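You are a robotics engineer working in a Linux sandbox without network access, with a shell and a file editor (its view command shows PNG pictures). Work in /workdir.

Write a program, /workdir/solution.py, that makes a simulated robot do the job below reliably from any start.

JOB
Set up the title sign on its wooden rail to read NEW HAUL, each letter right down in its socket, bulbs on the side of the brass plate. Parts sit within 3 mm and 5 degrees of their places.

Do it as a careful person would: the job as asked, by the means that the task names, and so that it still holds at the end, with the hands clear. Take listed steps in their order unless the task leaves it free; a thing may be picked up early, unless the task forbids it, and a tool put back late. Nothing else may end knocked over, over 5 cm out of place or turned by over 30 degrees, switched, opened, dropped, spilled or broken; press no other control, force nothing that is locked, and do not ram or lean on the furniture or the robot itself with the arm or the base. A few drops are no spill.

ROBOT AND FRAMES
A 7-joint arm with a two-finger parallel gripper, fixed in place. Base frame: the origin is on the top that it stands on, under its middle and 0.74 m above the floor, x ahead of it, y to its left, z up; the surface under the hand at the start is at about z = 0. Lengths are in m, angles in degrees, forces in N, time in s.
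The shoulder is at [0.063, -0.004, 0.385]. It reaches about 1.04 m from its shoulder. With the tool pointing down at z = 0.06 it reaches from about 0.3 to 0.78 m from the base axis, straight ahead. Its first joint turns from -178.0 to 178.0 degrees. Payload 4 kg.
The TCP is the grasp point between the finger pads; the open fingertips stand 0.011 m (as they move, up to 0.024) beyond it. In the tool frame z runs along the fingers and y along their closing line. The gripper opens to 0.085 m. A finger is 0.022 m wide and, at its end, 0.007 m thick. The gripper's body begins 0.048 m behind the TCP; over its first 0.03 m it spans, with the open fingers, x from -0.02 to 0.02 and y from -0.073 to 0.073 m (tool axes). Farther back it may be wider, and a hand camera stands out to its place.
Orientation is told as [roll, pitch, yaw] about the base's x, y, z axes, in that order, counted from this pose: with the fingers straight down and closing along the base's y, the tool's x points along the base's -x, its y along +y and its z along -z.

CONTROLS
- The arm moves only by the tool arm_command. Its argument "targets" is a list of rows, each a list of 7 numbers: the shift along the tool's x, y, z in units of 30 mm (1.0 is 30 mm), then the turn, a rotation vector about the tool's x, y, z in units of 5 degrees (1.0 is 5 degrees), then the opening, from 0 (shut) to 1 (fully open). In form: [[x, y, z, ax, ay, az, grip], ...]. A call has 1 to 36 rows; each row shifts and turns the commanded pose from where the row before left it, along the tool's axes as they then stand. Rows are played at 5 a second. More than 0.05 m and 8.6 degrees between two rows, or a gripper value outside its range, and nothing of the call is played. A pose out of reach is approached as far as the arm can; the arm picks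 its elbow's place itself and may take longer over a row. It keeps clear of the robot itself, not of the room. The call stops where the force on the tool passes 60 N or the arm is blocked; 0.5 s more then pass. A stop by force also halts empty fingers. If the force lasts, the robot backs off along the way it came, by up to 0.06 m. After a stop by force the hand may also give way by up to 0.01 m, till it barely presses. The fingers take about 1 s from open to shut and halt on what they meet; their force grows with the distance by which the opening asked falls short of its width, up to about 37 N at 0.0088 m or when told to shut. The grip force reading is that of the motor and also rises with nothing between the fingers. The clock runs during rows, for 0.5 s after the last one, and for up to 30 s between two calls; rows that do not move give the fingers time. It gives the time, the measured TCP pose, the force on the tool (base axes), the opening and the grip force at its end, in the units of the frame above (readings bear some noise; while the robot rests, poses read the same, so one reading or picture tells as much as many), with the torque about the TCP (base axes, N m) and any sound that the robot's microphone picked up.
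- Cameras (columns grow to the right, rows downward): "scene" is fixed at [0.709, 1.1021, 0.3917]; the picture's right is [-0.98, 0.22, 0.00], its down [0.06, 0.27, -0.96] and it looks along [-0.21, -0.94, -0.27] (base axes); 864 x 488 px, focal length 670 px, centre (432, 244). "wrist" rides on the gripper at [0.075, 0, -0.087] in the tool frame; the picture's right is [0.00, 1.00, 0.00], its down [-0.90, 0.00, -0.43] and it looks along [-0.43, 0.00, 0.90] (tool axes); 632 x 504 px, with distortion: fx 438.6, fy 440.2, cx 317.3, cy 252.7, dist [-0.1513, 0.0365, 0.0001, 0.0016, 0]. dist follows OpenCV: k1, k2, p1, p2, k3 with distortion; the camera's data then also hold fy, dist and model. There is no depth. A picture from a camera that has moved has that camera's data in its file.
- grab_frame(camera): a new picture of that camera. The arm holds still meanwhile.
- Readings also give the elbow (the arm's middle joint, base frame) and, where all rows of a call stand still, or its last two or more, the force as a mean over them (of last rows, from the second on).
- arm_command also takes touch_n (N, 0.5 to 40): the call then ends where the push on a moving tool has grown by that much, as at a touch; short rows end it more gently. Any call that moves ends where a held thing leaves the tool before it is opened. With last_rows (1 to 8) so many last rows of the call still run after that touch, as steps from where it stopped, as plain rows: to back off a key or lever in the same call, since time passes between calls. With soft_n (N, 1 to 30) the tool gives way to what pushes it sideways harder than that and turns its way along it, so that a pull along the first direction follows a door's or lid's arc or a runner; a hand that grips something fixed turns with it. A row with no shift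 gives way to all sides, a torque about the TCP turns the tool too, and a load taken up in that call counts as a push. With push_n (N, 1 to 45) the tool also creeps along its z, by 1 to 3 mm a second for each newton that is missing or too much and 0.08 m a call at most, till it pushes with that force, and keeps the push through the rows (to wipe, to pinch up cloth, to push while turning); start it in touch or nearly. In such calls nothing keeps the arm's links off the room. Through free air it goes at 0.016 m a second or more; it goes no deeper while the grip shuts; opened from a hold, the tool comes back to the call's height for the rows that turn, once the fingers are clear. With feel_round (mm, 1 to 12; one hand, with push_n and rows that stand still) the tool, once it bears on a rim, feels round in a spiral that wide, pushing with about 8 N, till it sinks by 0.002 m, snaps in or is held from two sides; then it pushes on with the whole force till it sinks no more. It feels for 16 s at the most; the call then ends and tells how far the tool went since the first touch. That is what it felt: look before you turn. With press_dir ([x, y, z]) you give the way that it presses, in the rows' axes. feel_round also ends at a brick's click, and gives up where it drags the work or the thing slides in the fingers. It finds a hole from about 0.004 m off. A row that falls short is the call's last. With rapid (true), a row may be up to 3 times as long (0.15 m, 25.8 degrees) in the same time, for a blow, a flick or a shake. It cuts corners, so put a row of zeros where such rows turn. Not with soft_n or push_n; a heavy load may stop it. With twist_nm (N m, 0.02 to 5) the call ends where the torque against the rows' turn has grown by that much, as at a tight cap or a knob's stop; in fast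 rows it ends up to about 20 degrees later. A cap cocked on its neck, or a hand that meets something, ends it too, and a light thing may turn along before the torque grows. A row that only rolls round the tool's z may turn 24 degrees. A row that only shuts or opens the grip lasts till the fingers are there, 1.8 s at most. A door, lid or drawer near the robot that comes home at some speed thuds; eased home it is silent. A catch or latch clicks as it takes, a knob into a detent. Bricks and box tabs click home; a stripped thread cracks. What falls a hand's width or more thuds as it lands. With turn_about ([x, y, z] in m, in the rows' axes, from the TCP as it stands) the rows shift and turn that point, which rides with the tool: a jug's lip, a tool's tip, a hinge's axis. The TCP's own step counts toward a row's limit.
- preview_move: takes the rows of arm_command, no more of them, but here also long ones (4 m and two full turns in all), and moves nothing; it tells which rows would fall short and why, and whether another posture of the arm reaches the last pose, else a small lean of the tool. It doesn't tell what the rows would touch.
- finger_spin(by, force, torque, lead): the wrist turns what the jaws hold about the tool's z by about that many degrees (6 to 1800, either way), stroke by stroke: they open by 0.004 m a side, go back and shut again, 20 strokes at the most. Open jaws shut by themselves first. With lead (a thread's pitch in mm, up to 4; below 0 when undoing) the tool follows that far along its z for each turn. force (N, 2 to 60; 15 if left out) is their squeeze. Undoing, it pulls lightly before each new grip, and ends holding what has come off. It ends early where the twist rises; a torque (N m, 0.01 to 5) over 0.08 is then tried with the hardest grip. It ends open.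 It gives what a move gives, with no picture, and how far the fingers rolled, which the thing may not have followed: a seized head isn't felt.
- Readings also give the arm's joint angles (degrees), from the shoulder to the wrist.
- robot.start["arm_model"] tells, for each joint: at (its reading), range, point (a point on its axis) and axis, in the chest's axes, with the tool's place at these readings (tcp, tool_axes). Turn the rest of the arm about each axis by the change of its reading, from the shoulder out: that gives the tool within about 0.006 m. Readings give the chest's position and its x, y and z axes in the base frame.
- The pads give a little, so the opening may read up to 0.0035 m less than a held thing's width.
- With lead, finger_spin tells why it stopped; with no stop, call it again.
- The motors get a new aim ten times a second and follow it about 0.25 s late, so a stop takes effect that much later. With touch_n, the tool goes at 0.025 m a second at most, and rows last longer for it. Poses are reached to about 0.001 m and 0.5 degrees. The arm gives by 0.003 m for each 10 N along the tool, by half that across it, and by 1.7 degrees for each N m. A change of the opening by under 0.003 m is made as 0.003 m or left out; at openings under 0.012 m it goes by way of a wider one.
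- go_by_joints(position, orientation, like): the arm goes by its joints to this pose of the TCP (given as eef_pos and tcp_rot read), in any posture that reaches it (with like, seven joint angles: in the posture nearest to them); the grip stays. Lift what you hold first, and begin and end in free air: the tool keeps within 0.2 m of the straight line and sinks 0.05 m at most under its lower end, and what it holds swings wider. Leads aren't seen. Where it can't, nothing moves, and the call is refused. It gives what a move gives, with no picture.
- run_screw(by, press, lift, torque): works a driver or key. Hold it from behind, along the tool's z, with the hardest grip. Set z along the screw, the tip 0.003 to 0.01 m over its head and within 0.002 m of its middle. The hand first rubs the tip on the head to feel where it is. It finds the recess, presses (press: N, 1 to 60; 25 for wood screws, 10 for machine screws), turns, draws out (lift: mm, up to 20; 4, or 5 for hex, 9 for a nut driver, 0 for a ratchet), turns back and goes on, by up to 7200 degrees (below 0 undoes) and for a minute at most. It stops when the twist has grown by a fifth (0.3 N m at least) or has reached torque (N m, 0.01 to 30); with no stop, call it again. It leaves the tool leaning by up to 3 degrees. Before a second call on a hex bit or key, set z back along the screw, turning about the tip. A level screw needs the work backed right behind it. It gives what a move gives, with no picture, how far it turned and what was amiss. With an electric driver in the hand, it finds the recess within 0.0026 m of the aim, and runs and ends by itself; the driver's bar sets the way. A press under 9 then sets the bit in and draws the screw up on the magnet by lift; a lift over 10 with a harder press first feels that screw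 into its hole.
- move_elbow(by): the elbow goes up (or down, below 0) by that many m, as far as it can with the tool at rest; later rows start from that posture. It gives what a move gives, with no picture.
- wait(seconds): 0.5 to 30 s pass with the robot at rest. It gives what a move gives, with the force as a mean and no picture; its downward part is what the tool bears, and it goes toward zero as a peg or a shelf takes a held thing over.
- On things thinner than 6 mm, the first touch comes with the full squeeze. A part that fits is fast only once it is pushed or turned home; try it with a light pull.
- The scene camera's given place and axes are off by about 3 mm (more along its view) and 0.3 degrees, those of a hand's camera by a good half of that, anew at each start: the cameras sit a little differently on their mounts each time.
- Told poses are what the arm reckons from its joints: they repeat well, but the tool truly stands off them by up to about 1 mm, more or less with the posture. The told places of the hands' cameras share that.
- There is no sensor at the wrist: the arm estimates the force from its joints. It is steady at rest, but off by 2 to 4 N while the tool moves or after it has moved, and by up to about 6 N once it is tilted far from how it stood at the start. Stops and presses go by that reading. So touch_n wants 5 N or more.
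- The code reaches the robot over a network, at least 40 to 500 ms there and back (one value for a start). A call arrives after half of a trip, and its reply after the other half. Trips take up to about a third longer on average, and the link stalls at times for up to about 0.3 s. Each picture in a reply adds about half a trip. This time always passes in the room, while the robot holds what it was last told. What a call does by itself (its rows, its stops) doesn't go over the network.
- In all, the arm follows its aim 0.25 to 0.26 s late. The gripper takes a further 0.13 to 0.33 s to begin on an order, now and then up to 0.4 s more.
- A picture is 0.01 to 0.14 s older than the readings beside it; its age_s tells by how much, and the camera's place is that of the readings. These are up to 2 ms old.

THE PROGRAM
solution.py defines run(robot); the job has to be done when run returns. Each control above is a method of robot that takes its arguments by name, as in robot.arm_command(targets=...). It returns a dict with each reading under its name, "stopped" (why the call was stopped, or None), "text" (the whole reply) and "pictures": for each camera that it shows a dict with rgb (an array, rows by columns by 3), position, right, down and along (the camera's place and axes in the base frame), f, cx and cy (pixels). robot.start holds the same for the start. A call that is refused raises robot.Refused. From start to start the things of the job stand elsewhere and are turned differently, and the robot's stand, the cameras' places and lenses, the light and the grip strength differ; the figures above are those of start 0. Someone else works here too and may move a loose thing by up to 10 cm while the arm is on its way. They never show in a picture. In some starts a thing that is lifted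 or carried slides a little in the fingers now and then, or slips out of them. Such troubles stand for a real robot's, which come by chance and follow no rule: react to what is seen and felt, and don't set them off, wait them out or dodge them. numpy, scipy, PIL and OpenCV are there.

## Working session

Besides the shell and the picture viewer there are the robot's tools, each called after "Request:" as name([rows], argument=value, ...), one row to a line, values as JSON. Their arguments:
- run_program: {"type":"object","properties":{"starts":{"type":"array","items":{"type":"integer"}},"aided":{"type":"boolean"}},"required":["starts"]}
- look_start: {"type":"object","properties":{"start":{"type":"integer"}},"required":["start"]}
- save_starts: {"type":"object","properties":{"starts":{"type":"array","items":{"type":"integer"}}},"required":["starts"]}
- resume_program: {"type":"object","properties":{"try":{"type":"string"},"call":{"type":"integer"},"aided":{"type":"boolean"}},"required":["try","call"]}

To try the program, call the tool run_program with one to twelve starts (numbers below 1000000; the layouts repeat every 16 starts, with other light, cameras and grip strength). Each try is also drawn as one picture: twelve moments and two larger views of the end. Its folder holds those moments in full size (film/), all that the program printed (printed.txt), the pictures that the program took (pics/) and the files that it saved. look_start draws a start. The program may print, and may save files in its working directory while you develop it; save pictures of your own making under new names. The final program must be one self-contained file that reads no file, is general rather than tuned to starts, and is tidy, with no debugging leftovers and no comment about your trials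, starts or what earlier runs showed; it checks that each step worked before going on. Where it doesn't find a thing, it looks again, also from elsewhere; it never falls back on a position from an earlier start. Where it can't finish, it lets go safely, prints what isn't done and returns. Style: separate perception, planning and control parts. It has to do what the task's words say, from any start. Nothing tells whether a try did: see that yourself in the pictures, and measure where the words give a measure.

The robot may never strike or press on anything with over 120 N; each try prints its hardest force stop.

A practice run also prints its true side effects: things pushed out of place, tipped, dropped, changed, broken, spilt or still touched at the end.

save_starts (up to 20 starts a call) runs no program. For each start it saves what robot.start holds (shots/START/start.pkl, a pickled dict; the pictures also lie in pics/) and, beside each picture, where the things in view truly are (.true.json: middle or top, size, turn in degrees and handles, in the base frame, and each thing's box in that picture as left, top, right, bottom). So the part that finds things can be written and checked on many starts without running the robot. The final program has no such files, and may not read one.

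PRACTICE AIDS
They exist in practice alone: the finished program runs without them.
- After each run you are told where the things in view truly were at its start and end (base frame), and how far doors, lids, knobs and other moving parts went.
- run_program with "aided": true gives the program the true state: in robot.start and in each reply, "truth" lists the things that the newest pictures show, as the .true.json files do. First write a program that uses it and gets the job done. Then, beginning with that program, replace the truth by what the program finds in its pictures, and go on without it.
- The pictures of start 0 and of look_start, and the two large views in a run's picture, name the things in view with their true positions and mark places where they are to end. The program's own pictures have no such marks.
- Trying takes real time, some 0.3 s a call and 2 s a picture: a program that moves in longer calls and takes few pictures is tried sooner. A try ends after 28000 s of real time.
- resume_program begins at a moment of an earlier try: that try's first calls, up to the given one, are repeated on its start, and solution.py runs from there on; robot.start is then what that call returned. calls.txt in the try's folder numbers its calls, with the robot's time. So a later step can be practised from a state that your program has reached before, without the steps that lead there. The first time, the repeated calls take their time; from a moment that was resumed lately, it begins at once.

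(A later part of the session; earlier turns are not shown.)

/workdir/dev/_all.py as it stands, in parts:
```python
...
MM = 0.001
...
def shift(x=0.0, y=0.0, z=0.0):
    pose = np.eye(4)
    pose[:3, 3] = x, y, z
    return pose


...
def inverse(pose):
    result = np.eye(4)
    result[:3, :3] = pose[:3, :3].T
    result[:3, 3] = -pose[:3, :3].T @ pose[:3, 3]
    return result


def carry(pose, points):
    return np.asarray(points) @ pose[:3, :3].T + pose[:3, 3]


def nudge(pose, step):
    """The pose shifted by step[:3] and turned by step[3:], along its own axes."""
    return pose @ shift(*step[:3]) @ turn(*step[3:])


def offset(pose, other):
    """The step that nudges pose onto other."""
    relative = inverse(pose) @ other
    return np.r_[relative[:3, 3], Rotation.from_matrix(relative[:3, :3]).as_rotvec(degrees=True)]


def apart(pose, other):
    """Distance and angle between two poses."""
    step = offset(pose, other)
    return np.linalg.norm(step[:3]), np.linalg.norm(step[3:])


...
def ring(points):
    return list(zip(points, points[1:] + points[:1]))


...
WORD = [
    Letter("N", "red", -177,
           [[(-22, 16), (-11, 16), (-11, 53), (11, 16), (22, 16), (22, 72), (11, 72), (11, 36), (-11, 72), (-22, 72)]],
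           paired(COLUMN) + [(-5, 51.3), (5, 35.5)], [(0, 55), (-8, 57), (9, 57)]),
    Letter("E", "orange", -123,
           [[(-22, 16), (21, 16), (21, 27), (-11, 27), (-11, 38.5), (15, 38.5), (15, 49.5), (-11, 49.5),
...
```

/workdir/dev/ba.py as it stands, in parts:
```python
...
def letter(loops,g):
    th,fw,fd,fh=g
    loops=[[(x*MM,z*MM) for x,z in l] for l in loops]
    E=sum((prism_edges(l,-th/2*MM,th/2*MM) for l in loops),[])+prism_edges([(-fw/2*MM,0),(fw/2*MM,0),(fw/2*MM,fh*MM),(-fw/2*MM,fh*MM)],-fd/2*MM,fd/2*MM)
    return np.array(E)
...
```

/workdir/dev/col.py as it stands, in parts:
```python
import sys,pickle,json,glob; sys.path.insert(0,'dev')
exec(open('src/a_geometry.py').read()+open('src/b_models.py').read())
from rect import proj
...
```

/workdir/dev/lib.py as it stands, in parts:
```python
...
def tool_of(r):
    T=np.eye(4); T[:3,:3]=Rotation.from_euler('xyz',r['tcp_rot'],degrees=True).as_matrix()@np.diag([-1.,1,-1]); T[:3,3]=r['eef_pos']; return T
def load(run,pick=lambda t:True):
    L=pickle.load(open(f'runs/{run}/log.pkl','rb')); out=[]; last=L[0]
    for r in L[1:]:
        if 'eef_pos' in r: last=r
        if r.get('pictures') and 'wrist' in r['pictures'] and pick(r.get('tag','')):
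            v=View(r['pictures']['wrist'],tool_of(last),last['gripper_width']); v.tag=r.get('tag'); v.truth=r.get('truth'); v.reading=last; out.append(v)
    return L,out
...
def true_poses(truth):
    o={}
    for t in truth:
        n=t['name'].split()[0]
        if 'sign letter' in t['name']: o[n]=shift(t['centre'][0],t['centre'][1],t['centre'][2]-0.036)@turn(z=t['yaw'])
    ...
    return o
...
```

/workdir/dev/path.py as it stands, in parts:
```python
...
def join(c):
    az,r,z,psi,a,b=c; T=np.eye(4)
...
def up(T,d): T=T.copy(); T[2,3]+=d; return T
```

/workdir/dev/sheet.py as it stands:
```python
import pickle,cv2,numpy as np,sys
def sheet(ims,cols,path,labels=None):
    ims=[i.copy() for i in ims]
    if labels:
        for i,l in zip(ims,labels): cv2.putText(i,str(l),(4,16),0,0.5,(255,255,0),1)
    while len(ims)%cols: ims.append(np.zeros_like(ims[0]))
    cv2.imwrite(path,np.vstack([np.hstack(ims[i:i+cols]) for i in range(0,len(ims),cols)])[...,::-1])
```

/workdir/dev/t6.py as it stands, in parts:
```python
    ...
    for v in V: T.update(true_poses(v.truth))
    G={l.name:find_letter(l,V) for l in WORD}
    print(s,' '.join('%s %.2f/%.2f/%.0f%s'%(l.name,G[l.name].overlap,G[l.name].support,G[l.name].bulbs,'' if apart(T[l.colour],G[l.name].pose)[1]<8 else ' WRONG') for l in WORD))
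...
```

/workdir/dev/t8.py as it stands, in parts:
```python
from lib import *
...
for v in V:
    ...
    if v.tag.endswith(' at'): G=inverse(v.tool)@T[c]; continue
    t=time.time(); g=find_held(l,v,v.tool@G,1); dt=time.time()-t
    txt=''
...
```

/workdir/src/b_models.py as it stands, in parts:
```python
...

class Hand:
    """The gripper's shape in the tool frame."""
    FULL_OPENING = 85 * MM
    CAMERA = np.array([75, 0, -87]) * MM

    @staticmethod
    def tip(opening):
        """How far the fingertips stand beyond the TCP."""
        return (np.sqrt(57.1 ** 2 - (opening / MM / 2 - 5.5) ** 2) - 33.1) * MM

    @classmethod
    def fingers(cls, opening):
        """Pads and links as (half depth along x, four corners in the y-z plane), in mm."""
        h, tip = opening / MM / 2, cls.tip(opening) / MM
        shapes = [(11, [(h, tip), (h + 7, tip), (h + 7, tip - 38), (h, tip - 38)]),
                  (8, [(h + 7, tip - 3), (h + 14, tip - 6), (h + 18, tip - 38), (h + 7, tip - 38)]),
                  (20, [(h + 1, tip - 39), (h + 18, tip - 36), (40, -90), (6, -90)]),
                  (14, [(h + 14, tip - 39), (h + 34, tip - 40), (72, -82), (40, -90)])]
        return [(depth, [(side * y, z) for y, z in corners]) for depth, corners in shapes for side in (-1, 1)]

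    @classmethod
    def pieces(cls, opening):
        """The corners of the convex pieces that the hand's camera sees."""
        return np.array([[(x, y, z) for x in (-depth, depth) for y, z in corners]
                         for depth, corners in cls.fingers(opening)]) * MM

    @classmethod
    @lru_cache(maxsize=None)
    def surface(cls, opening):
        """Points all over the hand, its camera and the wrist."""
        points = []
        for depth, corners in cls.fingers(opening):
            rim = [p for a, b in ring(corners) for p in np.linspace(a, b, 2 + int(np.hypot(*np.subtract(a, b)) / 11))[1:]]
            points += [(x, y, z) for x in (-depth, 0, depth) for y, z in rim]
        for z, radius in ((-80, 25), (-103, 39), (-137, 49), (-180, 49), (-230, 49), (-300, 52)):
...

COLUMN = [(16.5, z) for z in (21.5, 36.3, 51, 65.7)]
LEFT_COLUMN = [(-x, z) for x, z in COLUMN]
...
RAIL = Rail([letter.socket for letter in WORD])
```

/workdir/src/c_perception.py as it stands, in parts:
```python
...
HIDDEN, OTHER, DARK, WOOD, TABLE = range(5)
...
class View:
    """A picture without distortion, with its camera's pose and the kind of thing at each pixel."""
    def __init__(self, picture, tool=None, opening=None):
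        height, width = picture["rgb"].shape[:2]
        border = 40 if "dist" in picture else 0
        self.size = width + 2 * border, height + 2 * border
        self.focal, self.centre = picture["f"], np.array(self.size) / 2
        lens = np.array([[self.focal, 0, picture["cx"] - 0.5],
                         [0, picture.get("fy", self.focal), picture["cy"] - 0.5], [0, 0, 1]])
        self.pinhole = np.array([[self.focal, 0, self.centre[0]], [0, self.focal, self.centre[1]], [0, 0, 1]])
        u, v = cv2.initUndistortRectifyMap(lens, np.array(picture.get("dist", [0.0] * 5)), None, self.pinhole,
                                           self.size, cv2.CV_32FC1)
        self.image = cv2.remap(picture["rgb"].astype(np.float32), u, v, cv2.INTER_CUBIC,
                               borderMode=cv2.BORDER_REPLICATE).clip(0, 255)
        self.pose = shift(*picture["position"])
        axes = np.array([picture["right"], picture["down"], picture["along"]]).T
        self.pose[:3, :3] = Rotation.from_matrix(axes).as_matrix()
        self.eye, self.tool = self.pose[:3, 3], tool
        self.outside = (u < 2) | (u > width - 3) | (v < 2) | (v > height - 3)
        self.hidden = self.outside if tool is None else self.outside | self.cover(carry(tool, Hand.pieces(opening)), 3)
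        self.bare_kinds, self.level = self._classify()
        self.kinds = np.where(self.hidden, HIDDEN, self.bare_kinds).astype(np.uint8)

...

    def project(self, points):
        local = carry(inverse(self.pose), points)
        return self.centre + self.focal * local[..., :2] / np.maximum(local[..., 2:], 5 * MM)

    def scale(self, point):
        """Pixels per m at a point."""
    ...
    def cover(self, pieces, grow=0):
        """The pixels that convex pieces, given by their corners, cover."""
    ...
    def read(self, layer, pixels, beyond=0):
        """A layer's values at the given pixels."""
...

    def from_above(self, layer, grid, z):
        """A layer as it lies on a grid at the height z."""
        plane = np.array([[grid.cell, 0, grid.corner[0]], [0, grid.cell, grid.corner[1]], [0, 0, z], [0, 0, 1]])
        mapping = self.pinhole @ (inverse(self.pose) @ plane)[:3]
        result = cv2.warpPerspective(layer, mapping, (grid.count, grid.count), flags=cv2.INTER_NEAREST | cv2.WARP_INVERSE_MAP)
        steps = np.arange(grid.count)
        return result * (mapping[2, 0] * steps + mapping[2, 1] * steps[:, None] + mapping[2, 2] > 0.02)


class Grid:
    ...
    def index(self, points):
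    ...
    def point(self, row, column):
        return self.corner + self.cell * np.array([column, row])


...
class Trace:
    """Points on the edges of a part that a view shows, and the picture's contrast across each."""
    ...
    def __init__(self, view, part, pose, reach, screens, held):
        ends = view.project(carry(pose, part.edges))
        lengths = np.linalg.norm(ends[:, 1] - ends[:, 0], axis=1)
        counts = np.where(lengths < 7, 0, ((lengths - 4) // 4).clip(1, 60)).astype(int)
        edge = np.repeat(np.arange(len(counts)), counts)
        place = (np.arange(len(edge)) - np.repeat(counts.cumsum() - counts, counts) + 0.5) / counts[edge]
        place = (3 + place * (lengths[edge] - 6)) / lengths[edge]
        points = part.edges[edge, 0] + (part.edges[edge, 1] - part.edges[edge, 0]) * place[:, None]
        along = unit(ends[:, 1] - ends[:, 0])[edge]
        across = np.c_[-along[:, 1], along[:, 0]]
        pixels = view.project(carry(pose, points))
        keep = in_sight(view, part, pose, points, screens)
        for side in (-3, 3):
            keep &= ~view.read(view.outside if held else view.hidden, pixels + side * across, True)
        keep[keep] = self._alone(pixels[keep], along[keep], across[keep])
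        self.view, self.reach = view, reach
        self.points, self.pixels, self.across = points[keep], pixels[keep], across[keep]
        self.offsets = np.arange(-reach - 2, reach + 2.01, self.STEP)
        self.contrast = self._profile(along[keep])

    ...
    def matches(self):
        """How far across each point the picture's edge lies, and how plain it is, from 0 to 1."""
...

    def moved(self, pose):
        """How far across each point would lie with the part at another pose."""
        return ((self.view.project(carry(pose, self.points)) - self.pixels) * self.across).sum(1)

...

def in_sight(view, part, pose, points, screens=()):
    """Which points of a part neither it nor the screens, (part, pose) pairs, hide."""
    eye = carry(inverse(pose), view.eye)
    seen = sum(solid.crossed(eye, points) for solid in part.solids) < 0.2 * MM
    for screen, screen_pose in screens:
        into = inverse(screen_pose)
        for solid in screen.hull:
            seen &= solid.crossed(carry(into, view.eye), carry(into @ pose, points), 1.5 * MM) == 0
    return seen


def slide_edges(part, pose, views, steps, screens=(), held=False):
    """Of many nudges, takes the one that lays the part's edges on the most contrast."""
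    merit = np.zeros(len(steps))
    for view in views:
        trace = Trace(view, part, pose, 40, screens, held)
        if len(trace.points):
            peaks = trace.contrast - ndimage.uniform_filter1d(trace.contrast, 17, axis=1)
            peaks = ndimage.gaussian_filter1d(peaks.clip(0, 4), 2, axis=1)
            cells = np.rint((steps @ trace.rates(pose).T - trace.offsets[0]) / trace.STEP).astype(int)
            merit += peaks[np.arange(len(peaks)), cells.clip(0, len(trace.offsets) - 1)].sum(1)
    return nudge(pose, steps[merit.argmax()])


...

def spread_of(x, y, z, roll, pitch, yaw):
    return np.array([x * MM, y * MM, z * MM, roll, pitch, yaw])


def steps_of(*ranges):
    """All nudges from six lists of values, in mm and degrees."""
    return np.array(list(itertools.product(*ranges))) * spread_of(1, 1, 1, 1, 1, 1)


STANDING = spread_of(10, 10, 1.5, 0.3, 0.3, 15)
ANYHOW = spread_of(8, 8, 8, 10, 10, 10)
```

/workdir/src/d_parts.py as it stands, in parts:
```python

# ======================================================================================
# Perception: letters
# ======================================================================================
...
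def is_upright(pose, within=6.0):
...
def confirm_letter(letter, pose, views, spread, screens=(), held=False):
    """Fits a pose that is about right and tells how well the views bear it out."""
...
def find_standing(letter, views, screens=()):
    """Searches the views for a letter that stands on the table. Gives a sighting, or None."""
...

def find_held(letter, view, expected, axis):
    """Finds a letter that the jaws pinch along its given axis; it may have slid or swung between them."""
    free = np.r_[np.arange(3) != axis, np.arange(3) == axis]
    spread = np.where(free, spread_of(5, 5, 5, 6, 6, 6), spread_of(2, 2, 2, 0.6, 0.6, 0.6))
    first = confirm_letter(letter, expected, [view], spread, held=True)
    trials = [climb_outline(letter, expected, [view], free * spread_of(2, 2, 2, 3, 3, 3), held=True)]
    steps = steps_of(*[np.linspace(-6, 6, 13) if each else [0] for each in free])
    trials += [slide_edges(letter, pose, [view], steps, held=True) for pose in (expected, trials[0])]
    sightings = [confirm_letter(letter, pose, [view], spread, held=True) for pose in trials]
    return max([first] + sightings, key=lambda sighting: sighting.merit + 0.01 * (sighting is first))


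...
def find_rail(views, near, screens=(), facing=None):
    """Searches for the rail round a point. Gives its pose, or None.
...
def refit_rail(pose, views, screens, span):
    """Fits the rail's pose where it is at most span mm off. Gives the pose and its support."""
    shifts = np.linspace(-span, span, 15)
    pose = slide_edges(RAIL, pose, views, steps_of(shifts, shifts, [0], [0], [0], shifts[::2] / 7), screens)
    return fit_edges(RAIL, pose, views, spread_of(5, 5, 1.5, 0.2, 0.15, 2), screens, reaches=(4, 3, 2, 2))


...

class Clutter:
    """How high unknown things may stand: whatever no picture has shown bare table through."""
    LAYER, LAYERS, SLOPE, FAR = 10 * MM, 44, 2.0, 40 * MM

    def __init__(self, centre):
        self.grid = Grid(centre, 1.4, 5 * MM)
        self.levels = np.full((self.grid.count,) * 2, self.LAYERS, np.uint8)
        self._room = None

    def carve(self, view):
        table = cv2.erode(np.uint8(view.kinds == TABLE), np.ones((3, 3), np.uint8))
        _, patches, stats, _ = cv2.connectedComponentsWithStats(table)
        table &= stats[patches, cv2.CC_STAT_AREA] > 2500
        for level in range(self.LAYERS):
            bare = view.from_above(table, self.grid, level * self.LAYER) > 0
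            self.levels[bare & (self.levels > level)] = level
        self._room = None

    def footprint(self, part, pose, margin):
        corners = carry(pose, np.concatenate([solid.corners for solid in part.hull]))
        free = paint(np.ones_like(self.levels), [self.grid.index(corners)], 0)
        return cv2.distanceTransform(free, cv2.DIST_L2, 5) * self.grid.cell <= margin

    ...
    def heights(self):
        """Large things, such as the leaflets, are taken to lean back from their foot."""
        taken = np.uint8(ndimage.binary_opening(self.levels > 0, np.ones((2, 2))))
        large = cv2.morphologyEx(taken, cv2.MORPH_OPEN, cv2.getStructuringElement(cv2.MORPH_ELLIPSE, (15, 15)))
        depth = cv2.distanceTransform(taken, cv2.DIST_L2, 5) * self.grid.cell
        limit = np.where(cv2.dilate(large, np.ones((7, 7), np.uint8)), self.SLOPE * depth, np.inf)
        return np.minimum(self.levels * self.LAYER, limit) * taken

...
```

View /workdir/v/a.png

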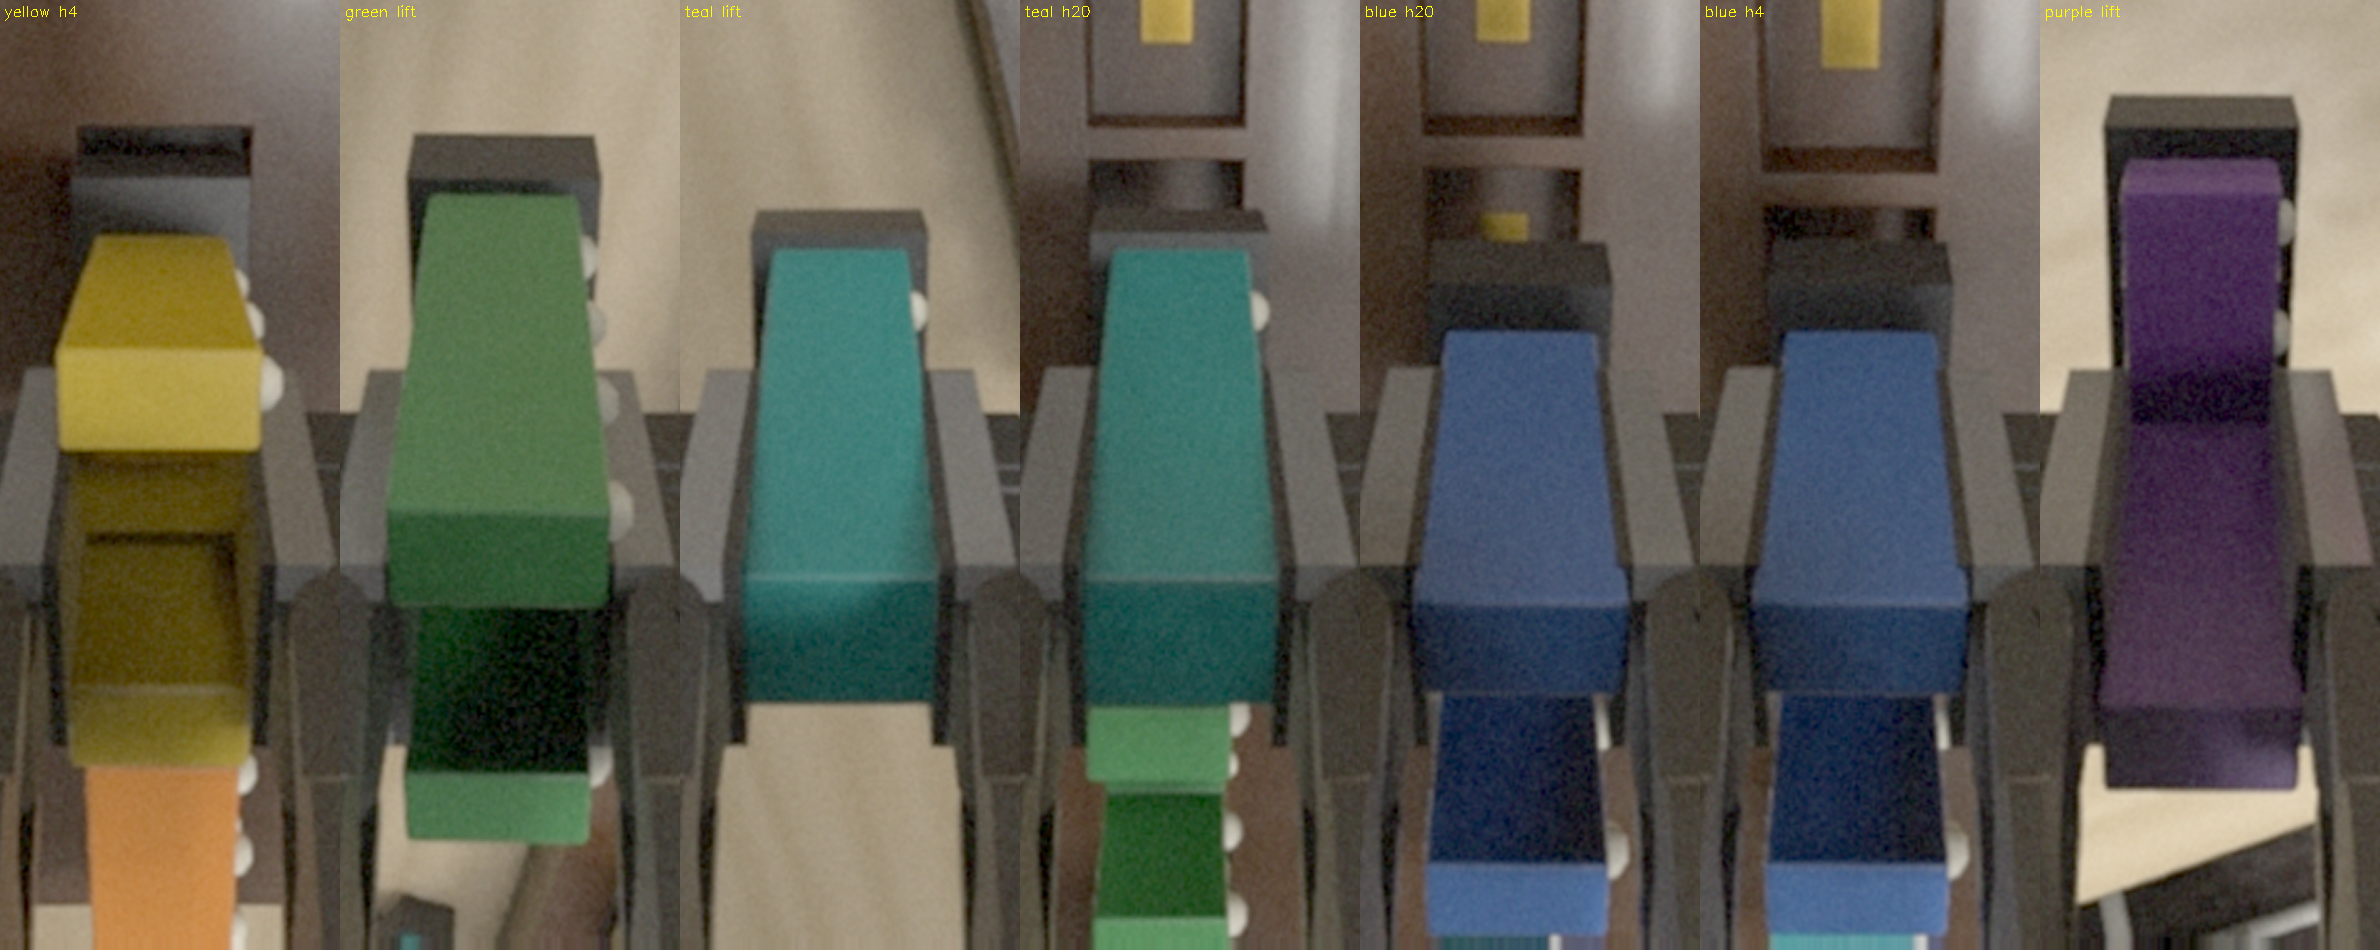

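```bash
cd /workdir && python - <<'E'
s=open('src/c_perception.py').read()
a=s.index("def slide_edges("); b=s.index("def spread_of")
s=s[:a]+'''def nudges(*ranges):
    """The poses of all nudges from six lists of values, in mm and degrees."""
    steps = np.stack(np.meshgrid(*ranges, indexing="ij"), -1)
    poses = np.zeros(steps.shape[:-1] + (4, 4))
    poses[..., :3, :3] = Rotation.from_rotvec(steps[..., 3:].reshape(-1, 3), degrees=True).as_matrix().reshape(poses.shape[:-2] + (3, 3))
    poses[..., :3, 3], poses[..., 3, 3] = steps[..., :3] * MM, 1
    return poses.squeeze()


def rank_by_edges(part, pose, views, trials, screens=(), held=False):
    """From a lattice of trial poses near a pose, those that lay the edges on the most contrast, the best first."""
    flat = trials.reshape(-1, 4, 4).astype(np.float32)
    merit = np.zeros(len(flat))
    for view in views:
        trace = Trace(view, part, pose, 2, screens, held)
        if len(trace.points):
            points = np.float32(np.c_[trace.points, np.ones(len(trace.points))])
            spots = np.float32(view.pinhole @ inverse(view.pose)[:3]) @ flat @ points.T
            pixels = np.moveaxis(spots[:, :2] / np.maximum(spots[:, 2:], 5 * MM), 1, 2)
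            xx, xy, yy = np.moveaxis(cv2.remap(view.texture(), pixels, None, cv2.INTER_LINEAR), 2, 0)
            x, y = np.float32(trace.across.T)
            merit += np.tanh(np.sqrt((xx * x * x + 2 * xy * x * y + yy * y * y).clip(0, None)) / 2.5).sum(1)
    merit = merit.reshape(trials.shape[:-2])
    peaks = merit == ndimage.maximum_filter(merit, 3)
    return trials[peaks][np.argsort(-merit[peaks])]


def fit_edges(part, pose, views, spread, screens=(), held=False, reaches=(5, 4, 3, 2, 2)):
    """Fits a pose to the pictures; spread tells how large each kind of nudge may be.

    The nudges are along the part's axes, or the tool's for a part that is held.
    Gives the pose and the share of the edge points in sight that lie on a picture's edge.
    """
    pivot = views[0].tool if held else pose
    first, relative = pivot, inverse(pivot) @ pose
    stiffness, support = np.diag(1 / np.square(spread)), 0.0
    for reach in reaches:
        traces = [Trace(view, part, pivot @ relative, reach, screens, held) for view in views]
        traces = [trace for trace in traces if len(trace.points)]
        if not traces:
            return pose, 0.0
        gaps, plain = np.concatenate([trace.matches() for trace in traces], axis=1)
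        rates, step = np.concatenate([trace.rates(pivot, relative) for trace in traces]), np.zeros(6)
        for width in (reach / 2, reach / 3, reach / 4):
            weights = plain / (1 + ((gaps - rates @ step) / width) ** 2) / width ** 2 / 4
            step = np.linalg.solve(rates.T @ (rates * weights[:, None]) + stiffness,
                                   rates.T @ (weights * gaps) + stiffness @ offset(pivot, first))
        pivot = nudge(pivot, step)
        support = np.sum((np.abs(gaps - rates @ step) < 1) & (plain > 0)) / max(len(gaps), 30)
    return pivot @ relative, support


'''+s[b:]
a=s.index("def steps_of("); b=s.index("STANDING =")
s=s[:a]+s[b:]
a=s.index("    def moved(self, pose):"); b=s.index("def in_sight")
s=s[:a]+'''    def rates(self, pivot, relative):
        """By how many pixels each point moves across for a unit of each kind of nudge of the pivot."""
        moved = [self.view.project(carry(nudge(pivot, step) @ relative, self.points)) for step in np.eye(6) * 1e-4]
        return ((np.array(moved) - self.pixels) * self.across).sum(2).T / 1e-4


'''+s[b:]
s=s.replace('''    def project(self, points):''','''    def texture(self):
        """The products xx, xy and yy of the picture's slopes, with the dark parts brought up."""
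        smooth = cv2.GaussianBlur(np.sqrt(self.image * np.float32(self.level)), (0, 0), 1.5)
        y, x = np.gradient(smooth, axis=(0, 1))
        return np.dstack([(x * x).sum(2), (x * y).sum(2), (y * y).sum(2)])

    def project(self, points):''')
s=s.replace('''        keep = in_sight(view, part, pose, points, screens)
''','''        keep = in_sight(view, part, pose, points, [(view.hand, view.tool)] if held else screens)
''')
s=s.replace('''        self.hidden = self.outside if tool is None else self.outside | self.cover(carry(tool, Hand.pieces(opening)), 3)
''','''        self.hand = None if tool is None else Hand(opening)
        self.hidden = self.outside if tool is None else self.outside | self.cover(carry(tool, self.hand.pieces), 3)
''')
s+="HELD = spread_of(5, 2, 5, 0.6, 6, 0.6)\n"
open('src/c_perception.py','w').write(s)

s=open('src/b_models.py').read()
a=s.index("class Hand:"); b=s.index("COLUMN = ")
s=s[:a]+'''class Hand:
    """The gripper's shape at an opening, in the tool frame."""
    FULL_OPENING = 85 * MM
    CAMERA, CAMERA_SLANT = np.array([75, 0, -87]) * MM, 25.5

    def __init__(self, opening):
        h = opening / MM / 2
        tip = np.sqrt(57.1 ** 2 - (h - 5.5) ** 2) - 33.1
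        finger = [(11, [(h, tip), (h + 7, tip), (h + 7, tip - 38), (h, tip - 38)]),
                  (8, [(h + 7, tip - 3), (h + 14, tip - 6), (h + 18, tip - 38), (h + 7, tip - 38)]),
                  (20, [(h + 1, tip - 39), (h + 18, tip - 36), (40, -90), (6, -90)]),
                  (14, [(h + 14, tip - 39), (h + 34, tip - 40), (72, -82), (40, -90)])]
        links = [(depth, [(side * y, z) for y, z in corners]) for depth, corners in finger for side in (-1, 1)]
        self.tip = tip * MM
        self.pieces = np.array([[(x, y, z) for x in (-depth, depth) for y, z in corners] for depth, corners in links]) * MM
        self.hull = [box(*np.c_[pad.min(0), pad.max(0)].ravel()) for pad in self.pieces[:2]]
        points = [(x, *point) for depth, corners in links for x in (-depth, 0, depth) for a, b in ring(corners)
                  for point in np.linspace(a, b, 2 + int(np.hypot(*np.subtract(a, b)) / 11))[1:]]
        for z, radius in ((-80, 25), (-103, 39), (-137, 49), (-180, 49), (-230, 49), (-300, 52)):
            points += [(radius * np.cos(a), radius * np.sin(a), z) for a in np.radians(range(0, 360, 24))]
        points += itertools.product((58, 78, 98), (-16, 0, 16), (-80, -100, -120))
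        points += itertools.product((-58, -35), (-16, 0, 16), (-83, -121))
        points += itertools.product((-20, 0, 20), (-12, 0, 12), (-62,))
        self.surface = np.array(points) * MM


'''+s[b:]
open('src/b_models.py','w').write(s)

s=open('src/d_parts.py').read()
a=s.index("def find_held("); b=s.index("# ======================================================================================\n# Perception: the rail")
s=s[:a]+'''SLIDES = nudges(np.arange(-10, 10.1, 0.7), 0, np.arange(-8, 20.1, 1.5), 0, np.arange(-16, 16.1, 1.6), 0)


def find_held(letter, view, expected, firmly):
    """Finds the letter between the jaws, where it may have slid or swung. Gives a sighting.

    firmly says that the expected pose has been measured in the hand before.
    """
    unmoved = confirm_letter(letter, expected, [view], HELD * (0.06 if firmly else 0.3), held=True)
    centred = view.tool @ shift(y=carry(inverse(view.tool), unmoved.pose[:3, 3] - expected[:3, 3] + view.tool[:3, 3])[1])
    trials = rank_by_edges(letter, expected, [view], centred @ SLIDES @ inverse(view.tool) @ expected, held=True)
    slid = max((confirm_letter(letter, pose, [view], HELD, held=True) for pose in trials[:5]), key=lambda each: each.merit)
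    return slid if slid.merit > unmoved.merit + 0.03 else unmoved


'''+s[b:]
s=s.replace('''    shifts = np.linspace(-span, span, 15)
    pose = slide_edges(RAIL, pose, views, steps_of(shifts, shifts, [0], [0], [0], shifts[::2] / 7), screens)
''','''    shifts = np.linspace(-span, span, 21)
    pose = rank_by_edges(RAIL, pose, views, pose @ nudges(shifts, shifts, 0, 0, 0, shifts[::4] / 8), screens)[0]
''')
open('src/d_parts.py','w').write(s)
E
sed -i 's/find_held(l,v,v.tool@G,1); dt=time.time()-t/find_held(l,v,v.tool@G,False); dt=time.time()-t/' dev/t8.py; python dev/t8.py
```

```text
[('open 1', 0.0852), ('open 0.7', 0.0591), ('open 0.5', 0.0423), ('open 0.35', 0.0303), ('open 0.2', 0.0171), ('open 0', 0.0)]
red lift     [ 1.   0.2 -1.2  0.  -0.6  0. ] ov 0.85 sup 0.48 0.3s 
red over     [ 2.5 -0.3 -3.5  0.1 -2.6  0.1] ov 0.92 sup 0.95 0.3s rail [ 1.4 -0.9 -2.   0.  -0.  -0.1] 0.91  rel [-0.5  2.9 92.7 -0.3 -2.9 -0.4] true [-2.  2. 92.  0.]
red h20      [ 2.5 -0.2 -3.4  0.1 -2.6  0. ] ov 0.94 sup 0.88 0.4s rail [ 1.6 -0.2 -0.7  0.  -0.  -0.1] 0.88  rel [-1.6  1.6 21.5 -0.3 -3.  -0.4] true [-3.  1. 22.  0.]
red h4       [ 2.5 -0.1 -3.1  0.2 -2.5  0.1] ov 0.96 sup 0.91 0.3s rail [ 1.1 -0.4 -1.7  0.  -0.1 -0. ] 0.93  rel [-0.2  0.7  6.2 -0.1 -3.1 -0.2] true [-1. -0.  6.  0.]
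orange lift  [ 1.3  0.9 -1.2 -0.1 -0.   0. ] ov 0.89 sup 0.91 0.3s 
orange over  [ 0.9  0.6 -1.4 -0.1 -0.2  0. ] ov 0.87 sup 0.91 0.3s rail [ 0.4 -0.3 -1.3 -0.  -0.  -0. ] 0.94  rel [ -1.2   1.7 102.5   0.3  -0.4   0. ] true [ -1.   1. 103.   0.]
orange h20   [ 0.8  0.8 -1.7 -0.1 -0.2  0. ] ov 0.87 sup 0.86 0.3s rail [ 0.2 -0.1 -1.6  0.  -0.   0. ] 0.99  rel [-1.2  0.2 32.4 -0.3 -0.1  0. ] true [-1. -1. 32.  0.]
orange h4    [ 1.1  0.9 -1.3 -0.2 -0.2  0. ] ov 0.87 sup 0.83 0.3s rail [ 0.4 -0.  -1.5  0.  -0.  -0.1] 0.94  rel [-0.4  1.4 15.7  0.  -0.5  0.1] true [-1.  1. 16.  0.]
yellow lift  [-0.3  0.4 -7.3  0.2  1.9 -0.3] ov 0.95 sup 0.87 0.2s 
yellow over  [ -1.8   1.1 -12.3   0.3   5.2   0. ] ov 0.95 sup 0.91 0.2s rail [ 0.8  0.  -1.3 -0.  -0.   0.1] 0.82  rel [-3.3  0.9 92.   0.1  5.7 -0.1] true [ 0.  1. 92.  0.]
yellow h20   [ -1.7   1.1 -12.1   0.1   5.1  -0.1] ov 0.96 sup 0.94 0.2s rail [ 0.5  0.3 -1.3  0.  -0.   0.1] 0.98  rel [-3.6  0.5 21.6 -0.4  5.4  0.3] true [-0.  0. 22.  0.]
yellow h4    [ -1.9   1.1 -11.7   0.3   5.4  -0.3] ov 0.97 sup 0.95 0.2s rail [ 0.3  0.1 -1.3  0.  -0.   0.1] 0.97  rel [-5.   0.7  9.6 -0.2  6.3 -0.4] true [-2.  0.  9.  0.]
green lift   [ 1.4  1.5 -2.  -0.2 -0.5 -0.2] ov 0.92 sup 0.88 0.2s 
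green over   [ 0.9  1.5 -2.  -0.1 -0.6 -0.5] ov 0.91 sup 0.82 0.2s rail [ 0.7  0.3 -1.2 -0.   0.  -0.2] 0.93  rel [ -2.   -2.7 100.   -0.3  -0.9  -0.4] true [ -2.  -3. 101.   0.]
green h20    [ 0.9  1.2 -2.  -0.3 -0.5 -0.1] ov 0.92 sup 0.83 0.2s rail [ 0.5  0.4 -1.6 -0.  -0.  -0.3] 0.98  rel [-2.  -3.  30.8 -0.7 -1.   0.6] true [-2. -3. 31.  0.]
green h4     [ 1.   1.1 -1.7 -0.4 -0.3 -0. ] ov 0.92 sup 0.82 0.2s rail [ 0.6  0.5 -1.  -0.2 -0.  -0.3] 0.92  rel [-2.2 -3.5 14.8 -0.7 -0.4  0.2] true [-2. -3. 15.  0.]
teal lift    [ 0.5  0.5 -6.4 -0.1  0.4  0.1] ov 1.00 sup 0.95 0.2s 
teal over    [ 0.3  0.4 -8.7 -0.1 -1.4 -0.1] ov 1.00 sup 0.92 0.2s rail [ 0.6  0.5 -1.8 -0.   0.  -0.3] 0.94  rel [-2.7 -2.3 95.6  0.  -1.3  0.1] true [-2. -3. 97.  0.]
teal h20     [ 0.5  0.7 -7.5 -0.2 -1.1 -0.1] ov 1.00 sup 0.88 0.2s rail [ 0.7  0.8 -1.1  0.   0.  -0.3] 0.84  rel [-3.6 -2.2 25.7 -0.1 -1.   0.1] true [-4. -3. 27.  0.]
teal h4      [ 0.6  0.7 -8.4 -0.  -1.4 -0. ] ov 1.00 sup 0.88 0.2s rail [ 0.7  1.  -1.2 -0.   0.  -0.4] 0.86  rel [-3.6 -2.8 10.  -0.  -0.9  0.7] true [-4. -3. 12.  0.]
blue lift    [ 0.9 -0.1 -1.4 -0.3 -0.  -0.4] ov 0.93 sup 0.92 0.2s 
blue over    [ 0.8  0.2 -1.5 -0.6 -0.7 -0.5] ov 0.98 sup 0.82 0.2s rail [ 1.   0.2 -0.9 -0.   0.  -0.2] 0.88  rel [ -2.7  -1.4 102.   -0.1  -1.2  -0.2] true [ -3.  -2. 103.   0.]
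blue h20     [ 0.7  0.7 -2.  -0.3 -0.7 -0.5] ov 0.98 sup 0.80 0.2s rail [ 0.8  0.3 -1.2 -0.   0.  -0.2] 0.98  rel [-2.4 -2.6 31.9  0.  -1.2 -0.4] true [-3. -4. 33.  0.]
blue h4      [ 0.6  0.7 -1.6 -0.3 -0.7 -0.6] ov 0.98 sup 0.77 0.2s rail [ 0.9  0.7 -1.1 -0.   0.  -0.3] 1.00  rel [-2.  -1.4 15.8 -0.  -1.3 -0.3] true [-3. -2. 16.  0.]
purple lift  [ 1.7  0.5 -2.  -0.5 -1.1 -0.4] ov 0.94 sup 0.94 0.2s 
purple over  [ 1.4  0.7 -0.2  0.   0.1 -0.1] ov 0.99 sup 0.87 0.2s rail [ 1.7  1.2 -0.5 -0.   0.  -0.7] 0.82  rel [ -1.8  -0.8 103.4  -0.2   0.2   0.8] true [ -1.  -2. 103.   0.]
purple h20   [ 1.   1.2  0.5  0.1  0.4 -0.1] ov 1.00 sup 0.83 0.2s rail [ 1.5  1.8 -1.6 -0.  -0.  -0.7] 0.71  rel [-1.3 -0.6 34.4  0.4  0.3  0.9] true [-1. -2. 33.  0.]
purple h4    [ 1.3  0.6 -0.4  0.  -0.2 -0.1] ov 1.00 sup 0.81 0.2s rail [ 1.5  1.5 -1.6 -0.  -0.1 -0.7] 0.75  rel [-2.4 -0.3 17.7  0.   0.1  0.8] true [-2. -1. 17.  0.]
```

```bash
cd /workdir && python - <<'E'
s=open('src/d_parts.py').read()
s=s.replace('''SLIDES = nudges(''','''DRIFTS = nudges(np.linspace(-9, 9, 19), np.linspace(-9, 9, 19), 0, 0, 0, np.linspace(-9, 9, 7))
SLIDES = nudges(''')
s=s.replace('''def find_held(''','''def track_letter(letter, pose, view, screens):
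    """Fits anew a letter that should be within some mm of a pose. Gives a sighting."""
    spread = STANDING if is_upright(pose, 3) else ANYHOW * 0.3
    spot = shift(*carry(pose, letter.MIDDLE))
    trials = rank_by_edges(letter, pose, [view], spot @ DRIFTS @ inverse(spot) @ pose, screens)
    return max((confirm_letter(letter, trial, [view], spread, screens) for trial in [pose, *trials[:3]]),
               key=lambda sighting: sighting.merit)


def find_held(''')
a=s.index("    def carve(self, view):"); b=s.index("    def footprint(")
s=s[:a]+'''    def carve(self, view):
        light = np.log(cv2.GaussianBlur(view.image.sum(2), (0, 0), 1.2) + 30)
        table = np.uint8((view.kinds == TABLE) & (np.hypot(*np.gradient(light)) < 0.045))
        table = large_patches(cv2.erode(table, np.ones((3, 3), np.uint8)), 2500)
        for level in range(self.LAYERS):
            bare = view.from_above(table, self.grid, level * self.LAYER) > 0
            self.levels[bare & (self.levels > level)] = level
        paper = np.uint8((view.kinds == OTHER) & (view.image.min(2) > 0.5 * view.level))
        self.paper |= view.from_above(large_patches(paper, 6000), self.grid, 0.0)
        self._room = None

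'''+s[b:]
s=s.replace('''        self._room = None

    def carve''','''        self.paper = np.zeros_like(self.levels)
        self._room = None

    def carve''')
s=s.replace('''        """Large things, such as the leaflets, are taken to lean back from their foot."""''','''        """Leaflets are taken to lean back from their foot, and other large things from a hand's height."""''')
s=s.replace('''        limit = np.where(cv2.dilate(large, np.ones((7, 7), np.uint8)), self.SLOPE * depth, np.inf)
''','''        upright = np.where(cv2.dilate(self.paper & large, np.ones((9, 9), np.uint8)), 0.0, 0.1)
        limit = np.where(cv2.dilate(large, np.ones((7, 7), np.uint8)), upright + self.SLOPE * depth, 0.16)
''')
s=s.replace('''class Clutter:''','''def large_patches(mask, area):
    _, patches, stats, _ = cv2.connectedComponentsWithStats(mask)
    return mask & (stats[patches, cv2.CC_STAT_AREA] > area)


class Clutter:''')
s+='''
    def strangers(self, view, parts, point, radius=0.13):
        """Whether a view shows a thing near a point that neither the clutter nor the parts account for."""
        slack = round(4 * MM * view.scale(point))
        known = np.uint8(view.cover(np.array([carry(pose, solid.corners) for part, pose in parts for solid in part.hull])))
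        for level in range(15):
            known |= cv2.warpPerspective(np.uint8(self.levels > level), view.mapping(self.grid, level * self.LAYER), view.size)
        known = cv2.dilate(known, np.ones((2 * slack + 1,) * 2, np.uint8))
        strange = np.uint8((view.kinds != TABLE) & (view.kinds != HIDDEN) & (known == 0))
        rows, columns = np.nonzero(ndimage.binary_opening(view.from_above(strange, self.grid, 0.03), np.ones((3, 3))))
        return np.sum(np.linalg.norm(self.grid.point(rows, columns) - point[:2], axis=1) < radius) > 12
'''
open('src/d_parts.py','w').write(s)
s=open('src/c_perception.py').read()
s=s.replace('''    def from_above(self, layer, grid, z):
        """A layer as it lies on a grid at the height z."""
        plane = np.array([[grid.cell, 0, grid.corner[0]], [0, grid.cell, grid.corner[1]], [0, 0, z], [0, 0, 1]])
        mapping = self.pinhole @ (inverse(self.pose) @ plane)[:3]
''','''    def hide(self, pieces):
        self.hidden = self.hidden | self.cover(pieces, 4)
        self.kinds[self.hidden] = HIDDEN

    def mapping(self, grid, z):
        """The homography from the cells of a grid at the height z to pixels."""
        plane = np.array([[grid.cell, 0, grid.corner[0]], [0, grid.cell, grid.corner[1]], [0, 0, z], [0, 0, 1]])
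        return self.pinhole @ (inverse(self.pose) @ plane)[:3]

    def from_above(self, layer, grid, z):
        """A layer as it lies on a grid at the height z."""
        mapping = self.mapping(grid, z)
''')
s=s.replace("return self.corner + self.cell * np.array([column, row])","return self.corner + self.cell * np.stack([column, row], -1)")
open('src/c_perception.py','w').write(s)
E
cat > dev/t10.py <<'E'
from lib import *
for s in range(36):
    st=pickle.load(open(f'shots/{s}/start.pkl','rb'))
    V=[View(st['pictures']['scene']),View(st['pictures']['wrist'],tool_of(st),st['gripper_width'])]
    T={}
    for c in ('scene','wrist'): T.update(true_poses(json.load(open(f'shots/{s}/pics/000_{c}.true.json'))['things']))
    t=time.time()
    p=find_rail(V,[0.45,0.1,0])
    out=[];P=[]
    for l in WORD:
        g=find_standing(l,V[:1])
        if g is None: out.append(l.name+' --')
        else: out.append(l.name+' %2.0f'%(1e3*apart(T[l.colour],g.pose)[0] if l.colour in T else -1))
    print(s,'rail',None if p is None else np.round(np.array(apart(T['rail'],p))*[1e3,1]),' '.join(out),'%.1f'%(time.time()-t))
E
python dev/t10.py; sed -i 's/find_letter(l,V)/find_standing(l,V)/' dev/t6.py; python dev/t6.py | grep -v rail
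```

```text
0 rail [2. 0.] N  6 E  3 W 11 H  7 A  4 U  2 L  3 2.4
1 rail [5. 0.] N -- E -- W -- H -- A -- U -- L -- 1.9
2 rail [2. 0.] N 11 E  7 W 11 H 12 A 10 U  7 L  9 2.1
3 rail [3. 0.] N  3 E  4 W  4 H  6 A  6 U  3 L  3 2.2
4 rail [6. 0.] N  6 E  4 W 11 H  7 A  5 U  3 L  5 2.2
5 rail [3. 0.] N -- E  5 W  8 H  8 A  7 U  5 L  5 2.0
6 rail [3. 0.] N -- E  3 W  5 H  5 A  3 U  2 L  5 2.1
7 rail [1. 1.] N  1 E  2 W  3 H  2 A  2 U  2 L  2 2.2
8 rail [2. 0.] N 13 E 11 W 11 H 16 A 11 U 11 L 11 2.3
9 rail None N  5 E  2 W -- H 12 A  2 U  4 L  2 2.3
10 rail [4. 0.] N  2 E  2 W  2 H  2 A  2 U  2 L  2 2.4
11 rail [6. 0.] N 10 E  9 W  8 H -- A  8 U  5 L 12 1.9
12 rail [4. 0.] N  9 E  8 W  9 H 10 A 10 U  4 L  8 3.0
13 rail [3. 1.] N  4 E  1 W  9 H -- A  4 U  2 L  1 2.9
14 rail None N 11 E  7 W 10 H 13 A  8 U  6 L  9 2.6
15 rail [3. 0.] N  2 E  3 W  4 H  4 A  5 U  2 L  2 2.4
16 rail [1. 0.] N  4 E  2 W -- H  4 A  1 U  1 L  2 2.2
17 rail None N  4 E  5 W -- H  5 A  7 U  6 L  6 2.3
18 rail [3. 1.] N  7 E  7 W  9 H 10 A 14 U  4 L  6 2.2
19 rail [2. 0.] N 14 E 12 W -- H 17 A 12 U  9 L -- 2.6
20 rail [4. 0.] N  7 E  6 W  8 H  7 A  6 U  5 L  6 2.4
21 rail [5. 0.] N  6 E  6 W  6 H  6 A  6 U  5 L  5 2.3
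22 rail [2. 0.] N  8 E  7 W  9 H 10 A  7 U  7 L  8 1.8
23 rail [5. 0.] N 11 E  6 W 11 H 17 A 10 U  3 L  8 2.2
24 rail [  4. 180.] N  7 E  7 W  8 H  9 A  9 U  7 L  8 2.2
25 rail [2. 1.] N 11 E  9 W 14 H 16 A 11 U  6 L  8 2.0
26 rail [6. 1.] N  5 E  4 W  5 H  6 A  3 U  5 L  4 2.3
27 rail [3. 0.] N  5 E  4 W  7 H -- A -- U  3 L -- 2.6
28 rail [9. 0.] N 16 E -- W 13 H 16 A 12 U  8 L 13 1.9
29 rail [4. 0.] N  7 E 12 W -- H 12 A -- U -- L 11 1.7
30 rail [7. 0.] N -- E -- W -- H -- A -- U -- L -- 1.6
31 rail [2. 0.] N 12 E  8 W 11 H  8 A  8 U  7 L 11 2.2
32 rail [6. 1.] N  6 E  7 W  4 H 10 A  7 U  5 L  6 2.2
33 rail None N  4 E  3 W -- H  2 A  2 U  1 L  2 2.3
34 rail [3. 0.] N  0 E  1 W  2 H  2 A  2 U  3 L  1 2.2
35 rail [4. 0.] N 14 E 12 W 21 H 21 A 20 U  9 L 13 2.5
0 N 0.94/0.87/11 E 0.95/0.91/16 W 0.97/0.94/15 H 1.00/0.97/13 A 1.00/0.95/7 U 0.89/0.87/12 L 0.95/0.88/20
   0.3s
1 N 0.92/0.92/12 E 0.93/0.85/11 W 0.98/0.62/6 H 0.98/0.68/1 A 0.98/0.76/15 U 0.97/0.81/6 L 0.98/0.81/17
   0.3s
8 N 0.89/0.92/17 E 0.93/0.87/3 W 0.99/0.96/15 H 0.99/0.94/13 A 0.97/0.87/6 U 0.95/0.95/9 L 0.99/0.86/19
   0.2s
9 N 0.82/0.75/5 E 0.87/0.88/3 W 0.99/0.87/11 H 0.89/0.88/19 A 0.99/0.78/13 U 0.96/0.89/11 L 0.94/0.79/19
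   0.2sTraceback (most recent call last):
  File "/workdir/dev/t6.py", line 7, in <module>
    print(s,' '.join('%s %.2f/%.2f/%.0f%s'%(l.name,G[l.name].overlap,G[l.name].support,G[l.name].bulbs,'' if apart(T[l.colour],G[l.name].pose)[1]<8 else ' WRONG') for l in WORD))
            ~~~~~~~~^^^^^^^^^^^^^^^^^^^^^^^^^^^^^^^^^^^^^^^^^^^^^^^^^^^^^^^^^^^^^^^^^^^^^^^^^^^^^^^^^^^^^^^^^^^^^^^^^^^^^^^^^^^^^^^^^^^^^^^^^^^^^^^^^^^^^^^^^^^^^^^^^^^^^^^^^^^^^
  File "/workdir/dev/t6.py", line 7, in <genexpr>
    print(s,' '.join('%s %.2f/%.2f/%.0f%s'%(l.name,G[l.name].overlap,G[l.name].support,G[l.name].bulbs,'' if apart(T[l.colour],G[l.name].pose)[1]<8 else ' WRONG') for l in WORD))
                                                   ^^^^^^^^^^^^^^^^^
AttributeError: 'NoneType' object has no attribute 'overlap'
```

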